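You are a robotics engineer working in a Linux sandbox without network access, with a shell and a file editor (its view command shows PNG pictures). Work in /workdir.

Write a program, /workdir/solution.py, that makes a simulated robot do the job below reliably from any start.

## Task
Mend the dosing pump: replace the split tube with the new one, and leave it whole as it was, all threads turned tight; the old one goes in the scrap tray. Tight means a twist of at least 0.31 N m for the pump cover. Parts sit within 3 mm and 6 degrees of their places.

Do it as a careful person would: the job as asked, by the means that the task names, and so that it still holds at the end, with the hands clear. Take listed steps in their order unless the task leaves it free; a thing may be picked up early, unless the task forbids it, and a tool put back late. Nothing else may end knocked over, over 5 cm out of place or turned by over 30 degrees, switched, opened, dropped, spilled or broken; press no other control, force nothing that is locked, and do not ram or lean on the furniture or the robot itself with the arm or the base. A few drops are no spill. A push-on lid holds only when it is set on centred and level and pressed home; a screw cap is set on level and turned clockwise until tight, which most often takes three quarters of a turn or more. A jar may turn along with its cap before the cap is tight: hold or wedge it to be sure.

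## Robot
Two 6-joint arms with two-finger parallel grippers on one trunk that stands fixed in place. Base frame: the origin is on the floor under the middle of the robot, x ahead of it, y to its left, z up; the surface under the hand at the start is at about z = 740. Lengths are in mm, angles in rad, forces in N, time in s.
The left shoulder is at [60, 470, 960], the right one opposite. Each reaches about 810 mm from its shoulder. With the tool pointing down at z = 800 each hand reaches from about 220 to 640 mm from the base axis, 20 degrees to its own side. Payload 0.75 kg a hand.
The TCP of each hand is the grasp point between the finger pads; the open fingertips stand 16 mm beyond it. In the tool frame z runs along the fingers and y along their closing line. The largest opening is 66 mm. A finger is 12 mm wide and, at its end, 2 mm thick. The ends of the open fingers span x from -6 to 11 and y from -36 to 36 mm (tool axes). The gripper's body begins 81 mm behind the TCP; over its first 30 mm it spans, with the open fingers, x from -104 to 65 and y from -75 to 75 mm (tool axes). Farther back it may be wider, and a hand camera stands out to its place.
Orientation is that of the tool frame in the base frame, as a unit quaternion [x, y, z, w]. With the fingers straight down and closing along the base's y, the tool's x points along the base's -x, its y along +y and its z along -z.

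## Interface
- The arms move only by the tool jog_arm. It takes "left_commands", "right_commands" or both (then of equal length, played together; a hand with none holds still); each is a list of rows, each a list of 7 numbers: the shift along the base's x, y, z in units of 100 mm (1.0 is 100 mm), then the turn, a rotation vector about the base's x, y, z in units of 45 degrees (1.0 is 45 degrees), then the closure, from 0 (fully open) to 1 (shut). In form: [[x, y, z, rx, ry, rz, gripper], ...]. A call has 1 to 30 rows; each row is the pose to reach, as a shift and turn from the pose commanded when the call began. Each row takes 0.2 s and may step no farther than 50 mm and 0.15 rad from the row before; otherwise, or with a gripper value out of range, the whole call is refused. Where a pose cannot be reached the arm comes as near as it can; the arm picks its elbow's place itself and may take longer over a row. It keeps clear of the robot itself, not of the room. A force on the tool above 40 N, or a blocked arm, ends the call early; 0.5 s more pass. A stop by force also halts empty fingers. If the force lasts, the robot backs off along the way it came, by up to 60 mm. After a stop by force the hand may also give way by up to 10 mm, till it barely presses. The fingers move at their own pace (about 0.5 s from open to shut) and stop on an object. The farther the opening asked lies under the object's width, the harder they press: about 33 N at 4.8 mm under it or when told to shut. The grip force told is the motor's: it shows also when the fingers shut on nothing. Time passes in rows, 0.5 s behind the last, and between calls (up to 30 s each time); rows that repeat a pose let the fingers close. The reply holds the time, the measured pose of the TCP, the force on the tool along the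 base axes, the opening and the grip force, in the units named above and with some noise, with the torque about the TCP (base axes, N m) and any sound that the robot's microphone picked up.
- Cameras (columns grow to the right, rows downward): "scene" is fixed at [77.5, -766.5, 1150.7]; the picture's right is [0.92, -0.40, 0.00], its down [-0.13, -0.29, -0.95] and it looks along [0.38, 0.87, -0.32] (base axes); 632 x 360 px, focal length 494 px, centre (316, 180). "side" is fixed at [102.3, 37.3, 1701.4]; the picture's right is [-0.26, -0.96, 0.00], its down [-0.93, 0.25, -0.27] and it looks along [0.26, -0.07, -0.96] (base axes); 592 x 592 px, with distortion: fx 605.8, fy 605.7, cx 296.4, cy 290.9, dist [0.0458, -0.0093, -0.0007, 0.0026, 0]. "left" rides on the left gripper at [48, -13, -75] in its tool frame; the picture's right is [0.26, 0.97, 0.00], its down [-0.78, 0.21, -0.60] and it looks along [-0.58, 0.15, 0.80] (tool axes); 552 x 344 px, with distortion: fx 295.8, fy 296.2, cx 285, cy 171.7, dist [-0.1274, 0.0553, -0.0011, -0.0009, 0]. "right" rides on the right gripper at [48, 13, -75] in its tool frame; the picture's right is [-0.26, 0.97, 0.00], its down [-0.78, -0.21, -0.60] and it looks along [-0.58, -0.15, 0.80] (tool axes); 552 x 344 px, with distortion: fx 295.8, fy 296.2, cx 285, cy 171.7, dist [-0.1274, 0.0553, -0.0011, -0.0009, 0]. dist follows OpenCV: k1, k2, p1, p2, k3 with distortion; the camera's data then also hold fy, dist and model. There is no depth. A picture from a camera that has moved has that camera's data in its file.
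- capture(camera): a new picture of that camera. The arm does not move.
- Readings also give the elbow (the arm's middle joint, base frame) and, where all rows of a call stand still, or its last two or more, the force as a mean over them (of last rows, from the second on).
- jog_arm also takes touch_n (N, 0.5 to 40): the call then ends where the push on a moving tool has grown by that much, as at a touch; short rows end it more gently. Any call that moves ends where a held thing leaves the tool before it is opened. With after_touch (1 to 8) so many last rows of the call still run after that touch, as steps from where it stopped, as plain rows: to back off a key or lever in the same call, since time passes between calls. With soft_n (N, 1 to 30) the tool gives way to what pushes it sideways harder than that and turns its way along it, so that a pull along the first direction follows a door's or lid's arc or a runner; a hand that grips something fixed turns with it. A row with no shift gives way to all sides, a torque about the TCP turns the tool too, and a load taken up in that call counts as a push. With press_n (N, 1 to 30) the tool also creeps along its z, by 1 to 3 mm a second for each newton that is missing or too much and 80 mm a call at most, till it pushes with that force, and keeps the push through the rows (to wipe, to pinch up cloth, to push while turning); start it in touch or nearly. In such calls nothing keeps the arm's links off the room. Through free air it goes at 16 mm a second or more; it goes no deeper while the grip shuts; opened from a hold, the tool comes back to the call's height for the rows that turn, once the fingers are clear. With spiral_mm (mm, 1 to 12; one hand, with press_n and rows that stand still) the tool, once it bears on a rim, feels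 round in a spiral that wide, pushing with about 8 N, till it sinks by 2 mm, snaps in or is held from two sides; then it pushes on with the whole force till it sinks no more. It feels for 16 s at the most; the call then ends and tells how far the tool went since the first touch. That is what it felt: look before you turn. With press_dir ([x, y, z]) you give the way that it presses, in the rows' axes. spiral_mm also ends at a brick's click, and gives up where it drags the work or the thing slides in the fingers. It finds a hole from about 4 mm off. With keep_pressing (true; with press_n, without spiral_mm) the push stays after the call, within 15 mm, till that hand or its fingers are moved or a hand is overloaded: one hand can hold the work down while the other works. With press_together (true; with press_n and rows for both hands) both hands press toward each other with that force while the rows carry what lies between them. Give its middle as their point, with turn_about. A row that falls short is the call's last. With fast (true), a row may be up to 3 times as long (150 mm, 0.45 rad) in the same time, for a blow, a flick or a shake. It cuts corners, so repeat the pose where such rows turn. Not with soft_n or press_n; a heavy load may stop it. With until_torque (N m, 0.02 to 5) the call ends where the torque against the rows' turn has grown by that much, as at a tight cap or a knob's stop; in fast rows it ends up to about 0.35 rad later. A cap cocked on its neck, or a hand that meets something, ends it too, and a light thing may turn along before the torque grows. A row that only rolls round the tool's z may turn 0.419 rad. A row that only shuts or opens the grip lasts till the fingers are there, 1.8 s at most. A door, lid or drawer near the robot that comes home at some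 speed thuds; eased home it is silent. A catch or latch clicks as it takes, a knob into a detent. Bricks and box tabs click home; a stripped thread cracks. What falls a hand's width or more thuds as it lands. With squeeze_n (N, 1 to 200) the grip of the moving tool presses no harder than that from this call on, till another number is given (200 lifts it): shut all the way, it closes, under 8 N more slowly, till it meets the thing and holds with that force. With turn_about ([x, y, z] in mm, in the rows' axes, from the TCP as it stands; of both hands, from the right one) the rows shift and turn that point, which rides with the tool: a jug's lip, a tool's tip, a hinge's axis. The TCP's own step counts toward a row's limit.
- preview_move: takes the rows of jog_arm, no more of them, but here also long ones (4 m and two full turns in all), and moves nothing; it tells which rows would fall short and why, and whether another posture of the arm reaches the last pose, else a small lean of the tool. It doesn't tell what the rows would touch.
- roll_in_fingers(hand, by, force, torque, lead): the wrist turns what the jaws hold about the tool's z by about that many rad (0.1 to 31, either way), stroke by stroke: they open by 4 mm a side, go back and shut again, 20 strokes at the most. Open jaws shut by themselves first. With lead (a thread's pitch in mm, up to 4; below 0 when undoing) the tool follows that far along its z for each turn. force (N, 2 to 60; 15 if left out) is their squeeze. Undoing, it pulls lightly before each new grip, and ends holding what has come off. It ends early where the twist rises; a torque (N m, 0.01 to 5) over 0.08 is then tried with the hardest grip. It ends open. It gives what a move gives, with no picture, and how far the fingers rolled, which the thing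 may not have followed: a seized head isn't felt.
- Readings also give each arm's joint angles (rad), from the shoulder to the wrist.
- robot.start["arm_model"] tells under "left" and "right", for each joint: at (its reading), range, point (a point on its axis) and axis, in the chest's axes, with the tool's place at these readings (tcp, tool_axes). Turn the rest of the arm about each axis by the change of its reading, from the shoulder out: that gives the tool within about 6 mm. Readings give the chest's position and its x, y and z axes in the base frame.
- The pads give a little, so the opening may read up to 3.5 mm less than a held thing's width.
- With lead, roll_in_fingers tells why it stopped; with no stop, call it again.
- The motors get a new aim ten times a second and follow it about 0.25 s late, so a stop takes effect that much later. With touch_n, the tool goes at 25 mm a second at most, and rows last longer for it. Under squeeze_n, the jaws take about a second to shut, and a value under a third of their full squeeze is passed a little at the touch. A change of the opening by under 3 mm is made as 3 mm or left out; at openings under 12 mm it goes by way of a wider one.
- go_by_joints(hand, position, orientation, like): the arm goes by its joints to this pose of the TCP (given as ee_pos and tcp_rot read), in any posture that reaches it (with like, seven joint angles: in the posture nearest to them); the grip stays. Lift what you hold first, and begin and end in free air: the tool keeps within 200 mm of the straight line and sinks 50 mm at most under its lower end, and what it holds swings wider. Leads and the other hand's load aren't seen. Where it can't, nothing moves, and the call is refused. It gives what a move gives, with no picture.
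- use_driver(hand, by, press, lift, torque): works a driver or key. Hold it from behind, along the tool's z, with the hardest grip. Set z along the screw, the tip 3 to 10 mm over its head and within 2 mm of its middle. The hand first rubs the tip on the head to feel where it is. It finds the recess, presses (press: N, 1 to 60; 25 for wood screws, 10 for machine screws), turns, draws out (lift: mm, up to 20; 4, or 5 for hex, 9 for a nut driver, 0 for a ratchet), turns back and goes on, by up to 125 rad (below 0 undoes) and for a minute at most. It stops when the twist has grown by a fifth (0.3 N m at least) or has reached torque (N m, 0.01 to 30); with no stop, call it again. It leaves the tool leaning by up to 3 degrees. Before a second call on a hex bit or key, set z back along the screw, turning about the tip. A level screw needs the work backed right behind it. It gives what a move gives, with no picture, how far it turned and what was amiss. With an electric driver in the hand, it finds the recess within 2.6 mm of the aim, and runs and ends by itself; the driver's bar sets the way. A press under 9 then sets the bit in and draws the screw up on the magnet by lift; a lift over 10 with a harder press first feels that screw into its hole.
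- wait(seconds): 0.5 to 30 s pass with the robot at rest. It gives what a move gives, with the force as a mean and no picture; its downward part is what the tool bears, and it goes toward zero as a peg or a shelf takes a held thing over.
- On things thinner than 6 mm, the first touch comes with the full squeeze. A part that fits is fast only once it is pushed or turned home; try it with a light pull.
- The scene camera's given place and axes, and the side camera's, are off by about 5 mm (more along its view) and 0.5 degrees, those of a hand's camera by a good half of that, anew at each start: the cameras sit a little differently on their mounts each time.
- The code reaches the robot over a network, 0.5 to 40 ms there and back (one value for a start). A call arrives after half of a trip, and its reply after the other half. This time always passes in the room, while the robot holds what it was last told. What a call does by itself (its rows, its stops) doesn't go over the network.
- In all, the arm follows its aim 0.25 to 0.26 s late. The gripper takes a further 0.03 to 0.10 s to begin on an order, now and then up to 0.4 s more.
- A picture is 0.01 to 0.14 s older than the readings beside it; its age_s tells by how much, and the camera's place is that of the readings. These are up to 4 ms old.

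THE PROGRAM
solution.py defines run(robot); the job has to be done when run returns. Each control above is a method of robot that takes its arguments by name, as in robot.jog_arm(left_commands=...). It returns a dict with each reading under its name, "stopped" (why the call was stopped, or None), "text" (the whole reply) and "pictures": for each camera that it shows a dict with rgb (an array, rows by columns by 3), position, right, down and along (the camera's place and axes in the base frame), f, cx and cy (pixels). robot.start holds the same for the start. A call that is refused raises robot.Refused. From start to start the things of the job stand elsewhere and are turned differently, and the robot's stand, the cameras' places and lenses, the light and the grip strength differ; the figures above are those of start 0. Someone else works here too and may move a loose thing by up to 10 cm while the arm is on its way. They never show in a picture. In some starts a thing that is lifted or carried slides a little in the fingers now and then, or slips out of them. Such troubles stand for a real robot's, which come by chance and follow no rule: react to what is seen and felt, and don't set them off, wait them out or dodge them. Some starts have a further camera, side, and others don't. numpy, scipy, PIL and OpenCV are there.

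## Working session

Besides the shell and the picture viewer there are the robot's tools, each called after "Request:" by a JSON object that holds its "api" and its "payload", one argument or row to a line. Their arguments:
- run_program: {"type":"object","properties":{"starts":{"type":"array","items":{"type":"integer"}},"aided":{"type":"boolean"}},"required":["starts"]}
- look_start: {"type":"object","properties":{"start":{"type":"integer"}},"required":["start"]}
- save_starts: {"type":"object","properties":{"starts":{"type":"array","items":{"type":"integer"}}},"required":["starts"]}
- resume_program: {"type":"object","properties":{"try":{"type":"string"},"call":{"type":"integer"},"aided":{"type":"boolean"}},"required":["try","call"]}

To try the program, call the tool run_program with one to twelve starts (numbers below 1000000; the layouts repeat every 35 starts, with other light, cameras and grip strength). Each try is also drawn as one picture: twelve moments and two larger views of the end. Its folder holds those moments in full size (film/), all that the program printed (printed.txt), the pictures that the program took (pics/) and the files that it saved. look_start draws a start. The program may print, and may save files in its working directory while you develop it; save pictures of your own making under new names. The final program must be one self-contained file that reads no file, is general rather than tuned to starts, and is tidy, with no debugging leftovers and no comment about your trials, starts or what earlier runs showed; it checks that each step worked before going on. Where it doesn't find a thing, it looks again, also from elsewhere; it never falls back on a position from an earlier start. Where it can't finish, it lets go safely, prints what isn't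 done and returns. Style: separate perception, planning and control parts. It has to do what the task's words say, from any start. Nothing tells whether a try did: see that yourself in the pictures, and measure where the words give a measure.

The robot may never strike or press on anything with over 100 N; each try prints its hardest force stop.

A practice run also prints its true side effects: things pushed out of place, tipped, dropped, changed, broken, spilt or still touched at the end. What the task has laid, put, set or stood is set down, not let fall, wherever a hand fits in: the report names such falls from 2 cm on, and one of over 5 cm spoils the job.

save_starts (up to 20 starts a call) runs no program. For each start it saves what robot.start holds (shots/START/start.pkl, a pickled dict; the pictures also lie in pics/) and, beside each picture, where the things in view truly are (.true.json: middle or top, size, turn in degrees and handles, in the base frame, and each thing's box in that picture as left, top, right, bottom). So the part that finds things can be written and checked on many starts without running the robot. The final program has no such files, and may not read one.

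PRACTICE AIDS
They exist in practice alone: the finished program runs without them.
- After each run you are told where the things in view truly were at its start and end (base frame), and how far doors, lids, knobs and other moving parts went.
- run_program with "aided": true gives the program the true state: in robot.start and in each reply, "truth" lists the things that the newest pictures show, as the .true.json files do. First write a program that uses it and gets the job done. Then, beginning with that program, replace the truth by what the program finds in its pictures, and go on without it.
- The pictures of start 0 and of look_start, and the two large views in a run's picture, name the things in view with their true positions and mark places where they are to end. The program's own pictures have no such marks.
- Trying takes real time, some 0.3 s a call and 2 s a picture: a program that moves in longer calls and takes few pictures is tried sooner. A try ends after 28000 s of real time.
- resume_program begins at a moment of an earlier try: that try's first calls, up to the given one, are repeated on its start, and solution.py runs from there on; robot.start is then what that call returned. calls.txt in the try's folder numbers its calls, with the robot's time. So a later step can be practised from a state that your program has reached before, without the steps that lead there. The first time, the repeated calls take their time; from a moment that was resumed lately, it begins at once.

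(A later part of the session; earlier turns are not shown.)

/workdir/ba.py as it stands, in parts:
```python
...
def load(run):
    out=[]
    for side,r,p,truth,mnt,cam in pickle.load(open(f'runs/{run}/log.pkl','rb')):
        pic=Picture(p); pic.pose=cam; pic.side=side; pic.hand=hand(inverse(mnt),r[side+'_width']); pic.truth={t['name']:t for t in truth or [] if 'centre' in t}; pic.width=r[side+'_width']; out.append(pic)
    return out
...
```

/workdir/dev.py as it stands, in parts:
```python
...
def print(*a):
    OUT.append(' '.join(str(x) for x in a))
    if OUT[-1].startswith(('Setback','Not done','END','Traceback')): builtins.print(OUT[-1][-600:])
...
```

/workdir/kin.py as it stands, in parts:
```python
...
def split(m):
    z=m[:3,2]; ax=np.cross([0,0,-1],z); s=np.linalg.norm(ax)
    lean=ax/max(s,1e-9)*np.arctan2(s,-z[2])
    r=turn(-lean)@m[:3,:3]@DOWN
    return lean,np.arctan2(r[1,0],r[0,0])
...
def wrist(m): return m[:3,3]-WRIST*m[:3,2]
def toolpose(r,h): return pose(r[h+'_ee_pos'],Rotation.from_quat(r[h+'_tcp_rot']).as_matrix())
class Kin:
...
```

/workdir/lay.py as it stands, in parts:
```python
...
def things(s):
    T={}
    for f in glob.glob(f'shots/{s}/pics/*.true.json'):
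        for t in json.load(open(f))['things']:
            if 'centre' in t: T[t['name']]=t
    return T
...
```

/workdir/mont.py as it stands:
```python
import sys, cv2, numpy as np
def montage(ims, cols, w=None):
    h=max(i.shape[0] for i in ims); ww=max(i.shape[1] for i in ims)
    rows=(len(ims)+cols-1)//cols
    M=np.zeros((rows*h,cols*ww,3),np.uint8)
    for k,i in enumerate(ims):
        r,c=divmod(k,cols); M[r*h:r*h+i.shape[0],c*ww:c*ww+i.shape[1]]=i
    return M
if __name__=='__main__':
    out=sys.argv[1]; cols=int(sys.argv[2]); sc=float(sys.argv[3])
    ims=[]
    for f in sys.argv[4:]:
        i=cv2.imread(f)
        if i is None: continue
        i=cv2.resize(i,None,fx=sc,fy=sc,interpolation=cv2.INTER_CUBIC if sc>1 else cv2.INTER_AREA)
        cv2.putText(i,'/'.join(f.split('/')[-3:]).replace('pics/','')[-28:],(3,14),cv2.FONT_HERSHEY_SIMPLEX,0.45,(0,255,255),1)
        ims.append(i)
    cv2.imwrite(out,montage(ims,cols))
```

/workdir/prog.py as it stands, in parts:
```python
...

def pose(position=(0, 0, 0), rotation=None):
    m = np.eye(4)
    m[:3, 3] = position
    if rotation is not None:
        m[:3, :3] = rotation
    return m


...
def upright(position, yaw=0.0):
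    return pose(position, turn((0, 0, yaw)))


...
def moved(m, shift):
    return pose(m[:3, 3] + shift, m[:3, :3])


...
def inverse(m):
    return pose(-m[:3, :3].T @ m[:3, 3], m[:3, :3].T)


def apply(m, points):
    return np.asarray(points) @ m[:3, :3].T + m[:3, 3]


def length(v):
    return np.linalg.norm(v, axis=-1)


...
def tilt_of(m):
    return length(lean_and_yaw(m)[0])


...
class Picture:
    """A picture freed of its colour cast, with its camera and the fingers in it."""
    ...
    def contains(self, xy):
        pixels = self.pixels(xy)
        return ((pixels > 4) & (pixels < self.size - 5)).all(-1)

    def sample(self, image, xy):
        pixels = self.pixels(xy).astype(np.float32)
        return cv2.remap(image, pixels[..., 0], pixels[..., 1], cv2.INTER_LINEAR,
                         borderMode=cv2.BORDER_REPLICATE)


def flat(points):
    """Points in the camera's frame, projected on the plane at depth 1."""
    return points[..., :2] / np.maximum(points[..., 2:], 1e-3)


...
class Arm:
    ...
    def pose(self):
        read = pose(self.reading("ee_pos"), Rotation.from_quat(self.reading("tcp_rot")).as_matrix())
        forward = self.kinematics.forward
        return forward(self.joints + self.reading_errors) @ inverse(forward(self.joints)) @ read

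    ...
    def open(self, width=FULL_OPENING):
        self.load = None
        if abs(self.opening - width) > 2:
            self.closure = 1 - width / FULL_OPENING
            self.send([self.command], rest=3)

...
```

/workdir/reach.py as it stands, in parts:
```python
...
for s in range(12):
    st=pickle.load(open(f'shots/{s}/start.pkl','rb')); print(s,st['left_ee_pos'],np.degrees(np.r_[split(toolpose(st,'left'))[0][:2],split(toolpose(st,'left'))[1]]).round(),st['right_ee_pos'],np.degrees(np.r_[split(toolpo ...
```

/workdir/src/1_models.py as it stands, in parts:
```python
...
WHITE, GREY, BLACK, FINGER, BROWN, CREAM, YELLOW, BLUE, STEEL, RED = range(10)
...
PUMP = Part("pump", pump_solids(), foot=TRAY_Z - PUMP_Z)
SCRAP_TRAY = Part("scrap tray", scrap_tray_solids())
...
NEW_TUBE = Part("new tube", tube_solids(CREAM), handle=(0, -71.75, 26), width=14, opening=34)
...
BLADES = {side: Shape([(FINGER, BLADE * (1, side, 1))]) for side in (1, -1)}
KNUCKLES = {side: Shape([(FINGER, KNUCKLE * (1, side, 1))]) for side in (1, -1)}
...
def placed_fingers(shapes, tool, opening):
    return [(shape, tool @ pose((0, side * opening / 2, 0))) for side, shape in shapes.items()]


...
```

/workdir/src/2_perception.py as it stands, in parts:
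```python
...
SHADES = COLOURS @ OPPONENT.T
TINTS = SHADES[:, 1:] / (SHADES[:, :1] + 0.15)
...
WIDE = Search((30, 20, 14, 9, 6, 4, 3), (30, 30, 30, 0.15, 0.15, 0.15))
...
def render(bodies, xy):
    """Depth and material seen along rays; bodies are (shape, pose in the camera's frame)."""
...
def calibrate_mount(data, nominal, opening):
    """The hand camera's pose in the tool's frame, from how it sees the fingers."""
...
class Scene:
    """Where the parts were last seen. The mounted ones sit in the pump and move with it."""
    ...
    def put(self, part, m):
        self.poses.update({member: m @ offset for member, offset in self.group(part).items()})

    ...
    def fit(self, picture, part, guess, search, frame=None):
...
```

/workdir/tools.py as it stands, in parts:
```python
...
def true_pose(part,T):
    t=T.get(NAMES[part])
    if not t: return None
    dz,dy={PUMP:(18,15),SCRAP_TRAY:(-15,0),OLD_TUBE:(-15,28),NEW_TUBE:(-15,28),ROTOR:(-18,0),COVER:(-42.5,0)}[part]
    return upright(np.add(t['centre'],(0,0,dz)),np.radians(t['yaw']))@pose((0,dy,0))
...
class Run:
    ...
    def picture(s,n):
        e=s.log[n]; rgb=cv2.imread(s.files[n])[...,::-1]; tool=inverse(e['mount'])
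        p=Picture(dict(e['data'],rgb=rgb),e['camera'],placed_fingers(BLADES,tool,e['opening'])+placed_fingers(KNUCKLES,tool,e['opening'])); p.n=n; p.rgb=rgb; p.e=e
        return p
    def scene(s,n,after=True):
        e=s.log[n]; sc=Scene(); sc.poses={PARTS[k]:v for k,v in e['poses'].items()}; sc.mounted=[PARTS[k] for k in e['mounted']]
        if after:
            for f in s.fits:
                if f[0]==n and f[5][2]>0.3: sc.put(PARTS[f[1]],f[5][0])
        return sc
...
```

View /workdir/v/a.png

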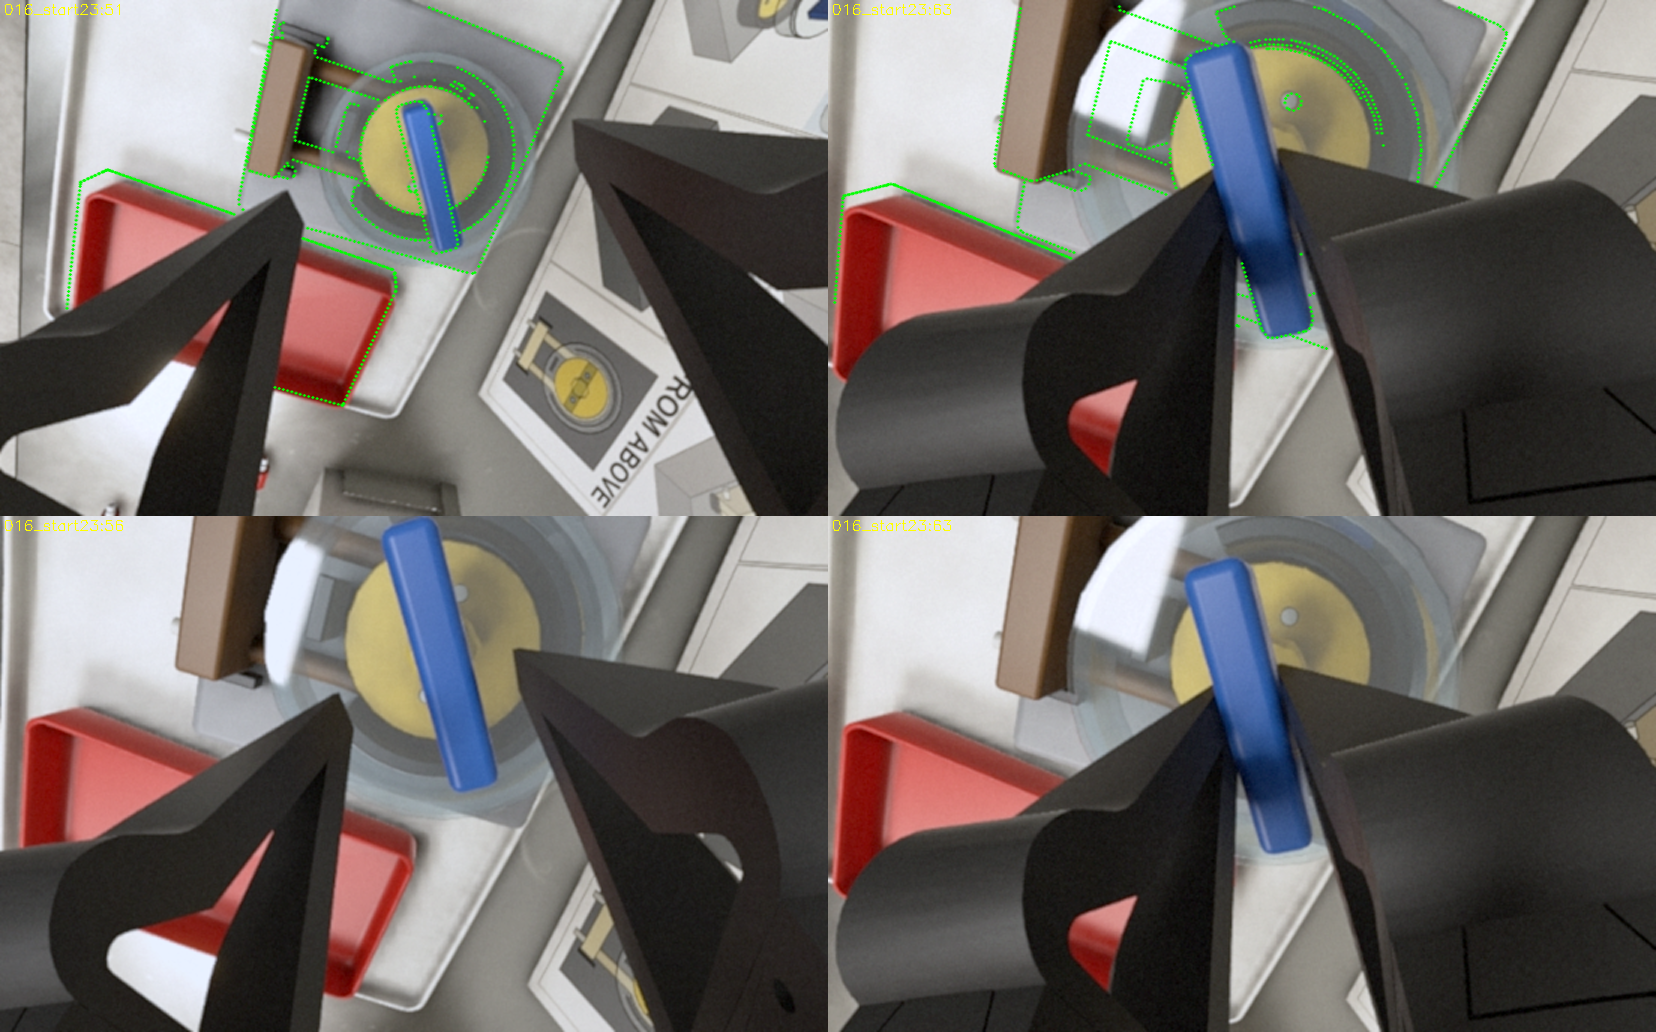

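```bash
cd /workdir; cat lay.py; python3 - <<'E'
from lay import things
import numpy as np
for s in (0,23):
    T=things(s)
    for k,t in T.items(): print(s,k,{a:b for a,b in t.items() if a not in('name','box')})
E
```

```text
import json,glob,numpy as np
from vis import *
def things(s):
    T={}
    for f in glob.glob(f'shots/{s}/pics/*.true.json'):
        for t in json.load(open(f))['things']:
            if 'centre' in t: T[t['name']]=t
    return T
if __name__=='__main__':
  for s in range(35):
    T=things(s); tr=T['service tray']; W=yawed(*tr['centre'],np.radians(tr['yaw']+90)); I=inverse(W)
    o=f"{s:2d} tray {tr['centre'][0]:.0f},{tr['centre'][1]:4.0f},{tr['yaw']+90:3.0f} |"
    for n in ['pump rotor','new tube','scrap tray','pump leaflet']:
        if n in T:
            p=apply(I,T[n]['centre']); o+=f" {n.split()[-1]} {p[0]:4.0f},{p[1]:4.0f},{T[n]['yaw']-tr['yaw']:4.0f}"
    p=T['pump rotor']['centre']; o+=f" | L {np.hypot(p[0]-60,p[1]-470):.0f} R {np.hypot(p[0]-60,p[1]+470):.0f}"
    for n,k in(('new tube',1),('scrap tray',-1)):
        if n in T: p=T[n]['centre']; o+=f" {np.hypot(p[0]-60,p[1]-470*k):.0f}"
    print(o)
  print(T['pump leaflet'],list(T))
0 dosing pump {'centre': [355.0, -15.0, 789.0], 'size': [130.0, 145.0, 88.0], 'yaw': -91.0, 'tilt': 0, 'foot_top_z': [745.0, 833.0]}
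0 new tube {'centre': [329.0, 113.0, 760.0], 'size': [76.0, 129.0, 34.0], 'yaw': -88.0, 'tilt': 0, 'foot_top_z': [743.0, 777.0]}
0 pump rotor {'centre': [370.0, -15.0, 825.0], 'size': [64.0, 64.0, 36.0], 'yaw': -91.0, 'tilt': 0, 'foot_top_z': [807.0, 843.0]}
0 pump cover {'centre': [370.0, -15.0, 849.0], 'size': [95.0, 93.0, 47.0], 'yaw': -91.0, 'tilt': 0, 'foot_top_z': [826.0, 873.0]}
0 split tube {'centre': [342.0, -14.0, 822.0], 'size': [76.0, 129.0, 34.0], 'yaw': -91.0, 'tilt': 0, 'foot_top_z': [805.0, 839.0]}
0 service tray {'centre': [402.0, -45.0, 748.0], 'size': [440.0, 290.0, 16.0], 'yaw': -88.0, 'tilt': 0, 'foot_top_z': [740.0, 756.0]}
0 scrap tray {'centre': [397.0, -193.0, 760.0], 'size': [115.0, 210.0, 30.0], 'yaw': -88.0, 'tilt': 0, 'foot_top_z': [745.0, 775.0]}
23 dosing pump {'centre': [452.0, -26.0, 789.0], 'size': [130.0, 145.0, 88.0], 'yaw': -87.0, 'tilt': 0, 'foot_top_z': [745.0, 833.0]}
23 new tube {'centre': [388.0, 139.0, 760.0], 'size': [76.0, 129.0, 34.0], 'yaw': 82.0, 'tilt': 0, 'foot_top_z': [743.0, 777.0]}
23 pump rotor {'centre': [467.0, -25.0, 825.0], 'size': [64.0, 64.0, 36.0], 'yaw': -87.0, 'tilt': 0, 'foot_top_z': [807.0, 843.0]}
23 pump cover {'centre': [467.0, -25.0, 849.0], 'size': [95.0, 93.0, 47.0], 'yaw': -87.0, 'tilt': 0, 'foot_top_z': [826.0, 873.0]}
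23 split tube {'centre': [440.0, -27.0, 822.0], 'size': [76.0, 129.0, 34.0], 'yaw': -87.0, 'tilt': 0, 'foot_top_z': [805.0, 839.0]}
23 scrap tray {'centre': [390.0, -187.0, 760.0], 'size': [115.0, 210.0, 30.0], 'yaw': -91.0, 'tilt': 0, 'foot_top_z': [745.0, 775.0]}
23 service tray {'centre': [403.0, -40.0, 748.0], 'size': [440.0, 290.0, 16.0], 'yaw': -91.0, 'tilt': 0, 'foot_top_z': [740.0, 756.0]}
23 blue coupling {'centre': [361.0, -391.0, 748.0], 'size': [17.0, 17.0, 51.0], 'yaw': 0.0, 'tilt': 90, 'foot_top_z': [740.0, 757.0]}
23 detergent pack {'centre': [564.0, -404.0, 822.0], 'size': [92.0, 119.0, 165.0], 'yaw': -90.0, 'tilt': 0, 'foot_top_z': [740.0, 905.0]}
```

```bash
cd /workdir; python3 - <<'E'
from lay import things
import numpy as np,pickle,cv2
from prog import *
from mont import montage
for s in range(35):
    T=things(s); tr=T['service tray']; I=inverse(upright(tr['centre'],np.radians(tr['yaw']+90)))
    print(s,[(k,*apply(I,t['centre'])[:2].round().astype(int).tolist(),int(t['foot_top_z'][1])) for k,t in T.items() if not any(w in k for w in('pump','tube','tray'))])
ims=[]
for s in (0,1,6,12,15,20,23,25,30,34,2,3):
    st=pickle.load(open(f'shots/{s}/start.pkl','rb')); P=st['pictures']; d=P.get('side') or P['scene']
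    cam=pose(d['position'],np.transpose([d['right'],d['down'],d['along']])); p=Picture(d,cam)
    X,Y=np.meshgrid(np.arange(750,150,-2.5),np.arange(600,-650,-2.5),indexing='ij')
    xy=flat(apply(inverse(cam),np.stack([X,Y,X*0+742],-1)))
    im=p.sample(np.asarray(d['rgb'])[...,::-1].copy(),xy); im[~p.contains(xy)]=0
    cv2.putText(im,str(s),(3,14),0,0.5,(0,255,255),1); ims.append(im)
cv2.imwrite('v/a.png',montage(ims,3))
E
```

```text
0 []
1 [('blue coupling', -29, -417, 757), ('red coupling', 57, -407, 757), ('detergent pack', 174, -430, 905)]
2 []
3 [('blue coupling', -47, -425, 757), ('red coupling', 39, -418, 757)]
4 []
5 [('blue coupling', -6, -421, 757), ('red coupling', 78, -404, 757), ('detergent pack', 197, -417, 905)]
6 [('blue coupling', -24, -398, 757), ('red coupling', 61, -383, 757), ('detergent pack', 179, -400, 905)]
7 [('blue coupling', -29, -384, 757), ('red coupling', 56, -370, 757)]
8 [('blue coupling', -52, -401, 757), ('red coupling', 34, -391, 757), ('detergent pack', 151, -414, 905)]
9 [('blue coupling', -60, -372, 757), ('red coupling', -108, -480, 757), ('detergent pack', 143, -396, 905)]
10 [('blue coupling', -64, -436, 757), ('red coupling', 23, -427, 757), ('detergent pack', 139, -452, 905)]
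11 [('blue coupling', -47, -355, 757), ('red coupling', 39, -348, 757), ('detergent pack', 156, -375, 905)]
12 []
13 [('blue coupling', -42, -401, 757), ('red coupling', 44, -391, 757)]
14 [('blue coupling', -45, -528, 757), ('red coupling', -127, -472, 757), ('detergent pack', 125, -393, 905), ('rinse aid pack', 118, -493, 905)]
15 []
16 [('blue coupling', -31, -421, 757), ('red coupling', 55, -409, 757), ('detergent pack', 173, -430, 905)]
17 []
18 []
19 []
20 [('red coupling', -68, -480, 757), ('detergent pack', 174, -375, 905), ('blue coupling', -29, -368, 757), ('rinse aid pack', 178, -476, 905)]
21 [('blue coupling', -31, -389, 757), ('red coupling', 54, -376, 757), ('detergent pack', 172, -395, 905)]
22 [('blue coupling', -70, -370, 757)]
23 [('blue coupling', -36, -352, 757), ('detergent pack', 167, -361, 905)]
24 [('blue coupling', -54, -418, 757), ('red coupling', 32, -407, 757), ('detergent pack', 150, -428, 905)]
25 [('blue coupling', -62, -341, 757), ('red coupling', 24, -334, 757), ('detergent pack', 141, -361, 905)]
26 [('blue coupling', -62, -394, 757), ('red coupling', 25, -389, 757)]
27 [('blue coupling', -45, -434, 757), ('red coupling', 41, -424, 757), ('detergent pack', 159, -447, 905)]
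28 [('blue coupling', -23, -388, 757), ('red coupling', -60, -500, 757), ('detergent pack', 181, -391, 905)]
29 [('blue coupling', -66, -403, 757), ('red coupling', 20, -394, 757)]
30 [('blue coupling', -49, -357, 757), ('red coupling', 37, -349, 757), ('detergent pack', 154, -374, 905)]
31 [('blue coupling', -25, -405, 757), ('red coupling', 61, -390, 757), ('detergent pack', 179, -407, 905)]
32 []
33 [('blue coupling', -31, -452, 757), ('red coupling', 55, -440, 757), ('detergent pack', 172, -462, 905)]
34 []
```

View /workdir/v/a.png

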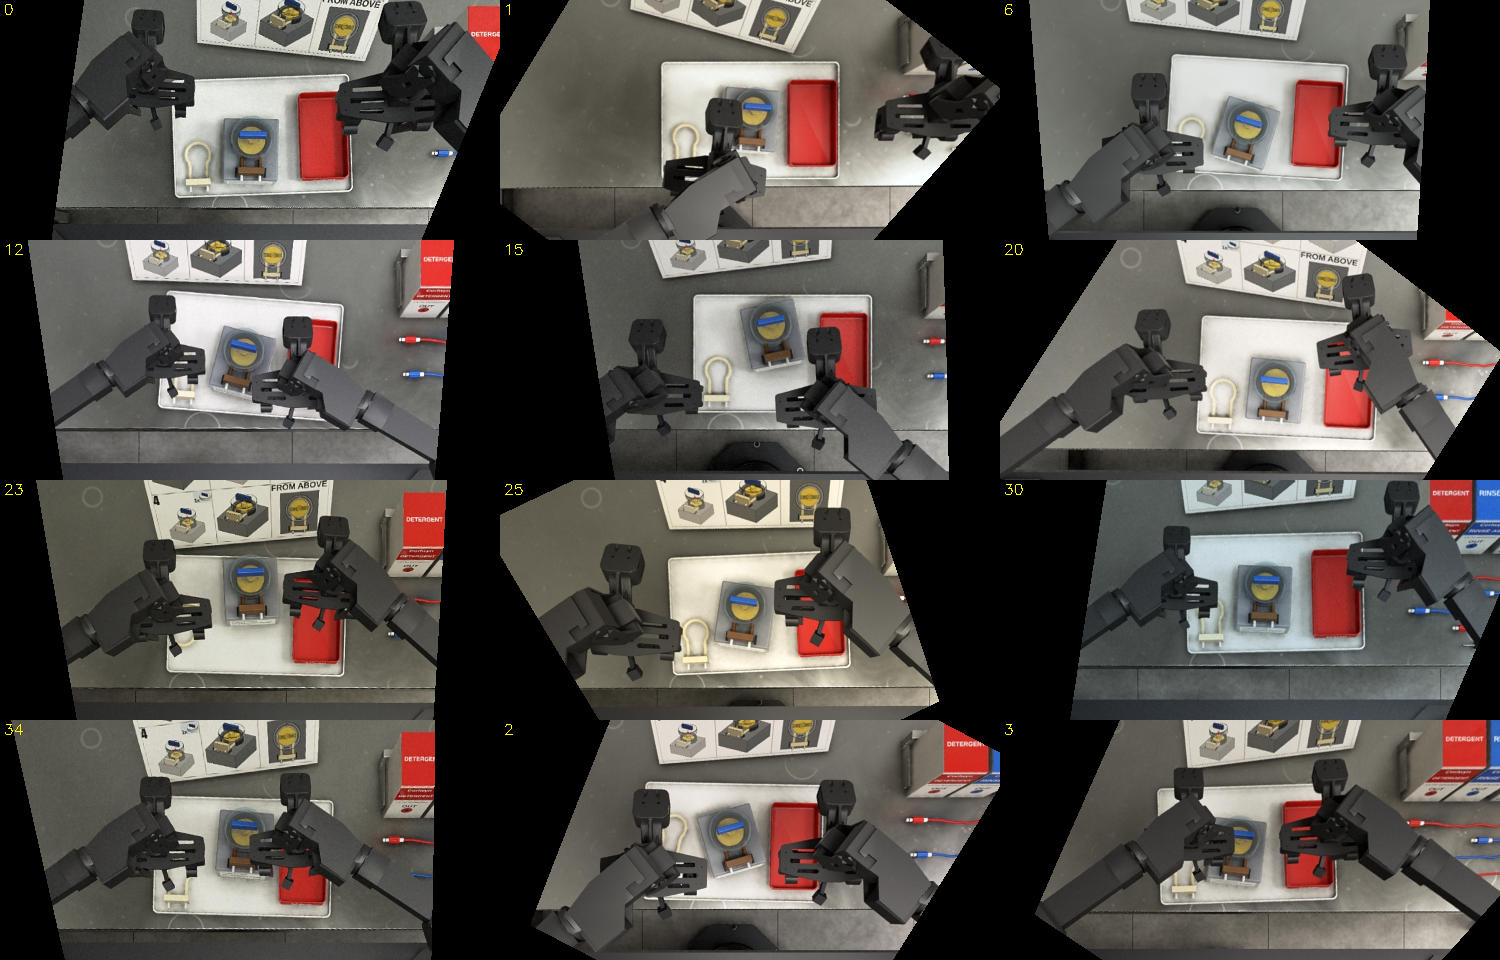

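```bash
cd /workdir; cat > ds.py <<'E'
"""dataset of start pictures with truth-seeded fits"""
from tools import *
import json
from lay import things
def start_picture(s,side,mount=None):
    st=pickle.load(open(f'shots/{s}/start.pkl','rb')); d=st['pictures'][side]
    tool=pose(st[side+'_ee_pos'],Rotation.from_quat(st[side+'_tcp_rot']).as_matrix())
    nominal=inverse(tool)@pose(d['position'],Rotation.from_matrix(np.transpose([d['right'],d['down'],d['along']])).as_matrix())
    if mount is None: mount=calibrate_mount(d,nominal,st[side+'_width'])
    t=inverse(mount); w=st[side+'_width']
    p=Picture(d,tool@mount,placed_fingers(BLADES,t,w)+placed_fingers(KNUCKLES,t,w)); p.mount=mount; p.rgb=d['rgb']
    return p
if __name__=='__main__':
    D={}
    for s in range(40):
        T=things(s)
        for side in ('left','right'):
            p=start_picture(s,side); sc=Scene(); res={}
            for part in (PUMP,SCRAP_TRAY,NEW_TUBE):
                g=true_pose(part,T)
                if g is None or not p.contains(flat(apply(inverse(p.camera)@g,part.middle))): continue
                best=None
                for dx,dy in ((0,0),(15,15),(-15,15),(15,-15),(-15,-15),(30,0),(-30,0)):
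                    f=sc.fit(p,part,moved(g,(dx,dy,0)),WIDE)
                    if best is None or f.share*f.edges>best.share*best.edges: best=f
                    if f.share>0.7: break
                res[part.name]=(tuple(best),g)
                if best.share>0.5: sc.put(part,best.pose)
            D[s,side]=dict(mount=p.mount,fits=res)
            print(s,side,*[f'{k[:4]} {v[0][2]:.2f}/{v[0][1]} d{length(v[0][0][:3,3]-v[1][:3,3]):.0f} t{np.degrees(tilt_of(v[0][0])):.0f} |' for k,v in res.items()])
    pickle.dump(D,open('ds.pkl','wb'))
E
time python3 ds.py | paste - - | cut -c1-200
```

```text
0 left	0 right pump 0.67/205 d11 t1 | scra 0.82/153 d14 t8 |
1 left pump 0.63/104 d30 t14 | scra 0.94/87 d34 t1 | new  0.47/189 d65 t17 |	1 right pump 0.86/210 d11 t3 | scra 0.95/120 d27 t2 |
2 left pump 0.60/276 d24 t8 | scra 0.97/67 d26 t11 | new  0.94/154 d24 t5 |	2 right pump 0.87/202 d11 t3 | scra 0.82/222 d15 t5 | new  0.88/120 d11 t1 |
3 left pump 0.79/285 d23 t3 | new  0.99/201 d24 t4 |	3 right pump 0.78/329 d9 t2 | scra 0.87/218 d11 t4 |
4 left pump 0.85/268 d20 t4 | new  0.99/171 d22 t4 |	4 right pump 0.38/197 d64 t25 | scra 0.70/194 d11 t8 | new  0.96/129 d10 t2 |
5 left pump 0.47/212 d21 t1 | new  0.98/137 d24 t2 |	5 right pump 0.59/170 d7 t4 | scra 0.93/151 d4 t1 |
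6 left pump 0.78/246 d15 t3 | new  0.64/179 d20 t6 |	6 right pump 0.89/228 d16 t1 | scra 0.95/121 d30 t2 |
7 left new  0.73/149 d12 t3 |	7 right pump 0.65/259 d25 t7 | scra 0.86/217 d18 t4 | new  0.00/0 d10 t4 |
8 left pump 0.51/249 d28 t9 | scra 0.93/103 d37 t1 | new  0.98/130 d32 t3 |	8 right pump 0.64/203 d15 t6 | scra 0.96/161 d11 t2 |
9 left pump 0.68/232 d10 t5 | new  0.90/135 d12 t1 |	9 right pump 0.80/230 d11 t1 | scra 0.87/230 d5 t2 |
10 left pump 0.80/278 d12 t2 | new  0.97/113 d15 t2 |	10 right pump 0.70/220 d16 t5 | scra 0.94/156 d21 t4 |
11 left	11 right pump 0.39/179 d21 t11 | scra 0.92/142 d14 t1 |
12 left pump 0.50/293 d11 t7 | new  0.97/202 d9 t2 |	12 right pump 0.29/286 d94 t31 | scra 0.78/128 d41 t3 | new  0.95/128 d30 t3 |
13 left pump 0.80/239 d16 t2 | scra 1.00/91 d11 t3 | new  0.95/128 d16 t0 |	13 right pump 0.63/178 d37 t7 | scra 0.90/200 d11 t1 | new  0.00/0 d36 t5 |
14 left pump 0.82/247 d7 t4 |	14 right pump 0.79/228 d33 t3 | scra 0.94/141 d21 t3 |
15 left pump 0.63/107 d38 t7 | new  0.91/188 d31 t4 |	15 right pump 0.49/228 d15 t22 | scra 0.85/195 d17 t4 | new  0.92/186 d8 t3 |
16 left pump 0.34/140 d54 t5 | scra 1.00/86 d42 t5 | new  0.97/159 d31 t3 |	16 right pump 0.52/176 d10 t4 | scra 0.92/157 d22 t4 |
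17 left pump 0.54/294 d9 t15 | scra 1.00/59 d21 t2 | new  0.96/172 d20 t5 |	17 right pump 0.64/199 d10 t11 | scra 0.79/131 d21 t2 | new  0.72/172 d51 t8 |
18 left pump 0.65/303 d12 t4 | scra 0.92/48 d16 t1 | new  0.94/166 d12 t1 |	18 right pump 0.60/166 d11 t17 | scra 0.74/189 d15 t8 | new  0.93/160 d19 t3 |
19 left	19 right pump 0.39/249 d18 t24 | scra 0.87/204 d30 t3 | new  0.90/181 d39 t2 |
20 left pump 0.81/202 d8 t4 | new  0.95/153 d12 t3 |	20 right scra 0.92/113 d30 t4 |
21 left pump 0.61/268 d13 t6 | scra 0.82/34 d9 t1 | new  0.83/151 d13 t4 |	21 right pump 0.77/290 d8 t1 | scra 0.97/151 d18 t1 |
22 left new  0.90/208 d13 t4 |	22 right pump 0.50/260 d14 t12 | scra 0.86/195 d16 t6 | new  0.90/72 d20 t2 |
23 left pump 0.66/130 d11 t5 | scra 1.00/63 d16 t5 | new  0.90/152 d8 t2 |	23 right pump 0.34/124 d62 t11 | scra 0.86/197 d34 t7 |
24 left new  0.97/210 d4 t3 |	24 right pump 0.86/305 d27 t7 | scra 0.90/199 d29 t6 |
25 left pump 0.60/211 d12 t8 | scra 1.00/62 d13 t3 | new  0.98/167 d19 t5 |	25 right pump 0.83/244 d14 t1 | scra 0.86/172 d15 t7 |
26 left new  0.91/133 d14 t3 |	26 right pump 0.77/223 d14 t1 | scra 0.92/146 d25 t1 | new  0.83/168 d23 t4 |
27 left pump 0.80/272 d4 t1 | new  0.93/151 d5 t3 |	27 right pump 0.46/347 d39 t10 | scra 0.94/142 d11 t2 |
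28 left pump 0.66/201 d10 t9 | scra 0.85/144 d36 t10 | new  0.76/128 d28 t10 |	28 right pump 0.59/155 d9 t6 | scra 0.80/226 d40 t3 |
29 left pump 0.53/204 d55 t15 | scra 0.69/72 d24 t3 | new  0.95/146 d14 t2 |	29 right pump 0.47/145 d9 t39 | scra 0.85/200 d34 t7 |
30 left pump 0.46/291 d11 t12 | new  0.96/197 d3 t1 |	30 right pump 0.78/202 d18 t1 | scra 0.72/149 d20 t10 |
31 left pump 0.75/253 d9 t3 | scra 0.97/73 d2 t2 | new  0.87/181 d17 t1 |	31 right pump 0.84/326 d26 t4 | scra 0.94/149 d27 t4 |
32 left pump 0.82/284 d26 t3 | new  0.93/86 d28 t1 |	32 right pump 0.55/264 d26 t8 | scra 0.92/176 d13 t4 |
33 left pump 0.22/295 d41 t12 | scra 0.85/94 d46 t3 | new  0.96/82 d45 t1 |	33 right pump 0.61/177 d13 t4 | scra 0.92/156 d14 t5 |
34 left pump 0.54/147 d12 t13 | scra 0.94/47 d7 t1 | new  0.98/162 d8 t2 |	34 right pump 0.47/229 d39 t24 | scra 0.88/190 d15 t3 | new  0.99/162 d18 t2 |
35 left pump 0.81/187 d4 t3 | new  0.96/136 d10 t2 |	35 right
36 left pump 0.70/279 d16 t6 | new  0.99/194 d28 t5 |	36 right pump 0.53/262 d17 t10 | scra 0.92/205 d20 t1 |
37 left pump 0.52/195 d33 t6 | scra 0.86/113 d21 t2 | new  0.98/128 d27 t4 |	37 right pump 0.52/223 d12 t12 | scra 0.81/239 d14 t5 |
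38 left pump 0.81/277 d31 t3 | scra 1.00/76 d40 t2 | new  0.96/157 d30 t4 |	38 right pump 0.43/177 d42 t9 | scra 0.86/165 d13 t5 | new  0.85/151 d13 t2 |
39 left pump 0.83/302 d16 t4 | new  0.48/174 d45 t22 |	39 right pump 0.53/245 d12 t3 | scra 0.81/233 d9 t8 |
real	0m54.643s
user	1m39.858s
sys	0m0.683s
```

```bash
cd /workdir; cat > st.py <<'E'
from ds import *
D=pickle.load(open('ds.pkl','rb')); names='WHITE GREY BLACK FINGER BROWN CREAM YELLOW BLUE STEEL RED'.split()
S={}
def gather(p,poses,tag,glass):
    bodies=[(k.shape,inverse(p.camera)@m) for k,m in poses.items()]
    xy=np.stack(np.meshgrid(np.arange(-1.1,1.1,0.007),np.arange(-.7,.7,0.007)),-1); d,m=render(bodies+p.fingers,xy.reshape(-1,2)); m=m.reshape(xy.shape[:2])
    sh=p.sample(p.shades,xy); ok=p.contains(xy)
    for k in (1,2,3,4,5,6,7,9):
        a=cv2.erode(((m==k)&ok).astype(np.uint8),np.ones((2,2) if k in(4,5) else (3,3)))>0
        if a.sum()>15:
            v=sh[a]; t=v[:,1:]/(v[:,:1]+0.15); S.setdefault((names[k],glass and k in(2,6)),[]).append(np.percentile(np.c_[v[:,0],t],[15,50,85],axis=0))
for (s,side),e in D.items():
    p=start_picture(s,side,e['mount']); sc=Scene()
    for k,(f,g) in e['fits'].items():
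        if f[2]>0.75: sc.put(PARTS[k],f[0])
    if sc.poses: gather(p,sc.poses,s,True)
for name,ns in (('016_start0',(67,70,74)),('015_start23',(70,71,75)),('015_start0',(64,65,68,90,91,94))):
    r=Run(name)
    for n in ns: gather(r.picture(n),r.scene(n).poses,name,False)
for k,v in sorted(S.items()):
    v=np.array(v); print(k,len(v),'lo',np.median(v[:,0],0),'med',np.median(v[:,1],0),'hi',np.median(v[:,2],0),'| medians range',v[:,1].min(0),v[:,1].max(0))
print(np.c_[SHADES[:,0],TINTS])
E
python3 st.py
```

```text
('BLACK', False) 12 lo [ 0.05 -0.05 -0.02] med [ 0.17 -0.02 -0.  ] hi [0.32 0.15 0.08] | medians range [ 0.11 -0.04 -0.01] [0.2  0.06 0.04]
('BLACK', True) 25 lo [ 0.27 -0.05 -0.03] med [ 0.37 -0.03 -0.02] hi [ 0.42 -0.01 -0.  ] | medians range [ 0.31 -0.06 -0.04] [0.45 0.01 0.01]
('BLUE', False) 25 lo [ 0.35 -0.78 -0.32] med [ 0.4  -0.69 -0.27] hi [ 0.56 -0.59 -0.19] | medians range [ 0.2  -0.85 -0.35] [ 0.9  -0.05 -0.05]
('BROWN', False) 36 lo [0.23 0.16 0.14] med [0.38 0.29 0.23] hi [0.48 0.35 0.27] | medians range [0.1  0.07 0.06] [0.5  0.43 0.32]
('CREAM', False) 42 lo [0.77 0.07 0.01] med [0.94 0.1  0.02] hi [1.   0.14 0.03] | medians range [ 0.8   0.06 -0.01] [1.03 0.14 0.04]
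('FINGER', False) 87 lo [ 0.08 -0.01 -0.01] med [0.12 0.01 0.01] hi [0.18 0.03 0.03] | medians range [ 0.08 -0.02 -0.01] [0.21 0.08 0.04]
('GREY', False) 37 lo [ 0.48 -0.06 -0.02] med [ 0.62 -0.06 -0.02] hi [ 0.74 -0.03 -0.01] | medians range [ 0.33 -0.08 -0.03] [ 0.77 -0.02  0.  ]
('RED', False) 64 lo [0.27 0.53 0.99] med [0.42 0.57 1.07] hi [0.49 0.62 1.17] | medians range [0.28 0.25 0.52] [0.65 0.64 1.16]
('YELLOW', False) 11 lo [0.46 0.62 0.13] med [0.58 0.77 0.21] hi [0.76 0.87 0.24] | medians range [0.26 0.65 0.1 ] [0.81 0.88 0.24]
('YELLOW', True) 24 lo [0.61 0.4  0.09] med [0.68 0.47 0.1 ] hi [0.71 0.5  0.11] | medians range [0.62 0.37 0.07] [0.79 0.54 0.11]
[[ 0.9   0.    0.  ]
 [ 0.53 -0.09 -0.03]
 [ 0.15 -0.03  0.  ]
 [ 0.08  0.    0.  ]
 [ 0.33  0.5   0.38]
 [ 0.81  0.21  0.04]
 [ 0.51  0.81  0.2 ]
 [ 0.3  -1.   -0.31]
 [ 0.68 -0.04 -0.04]
 [ 0.36  0.68  1.27]]
```

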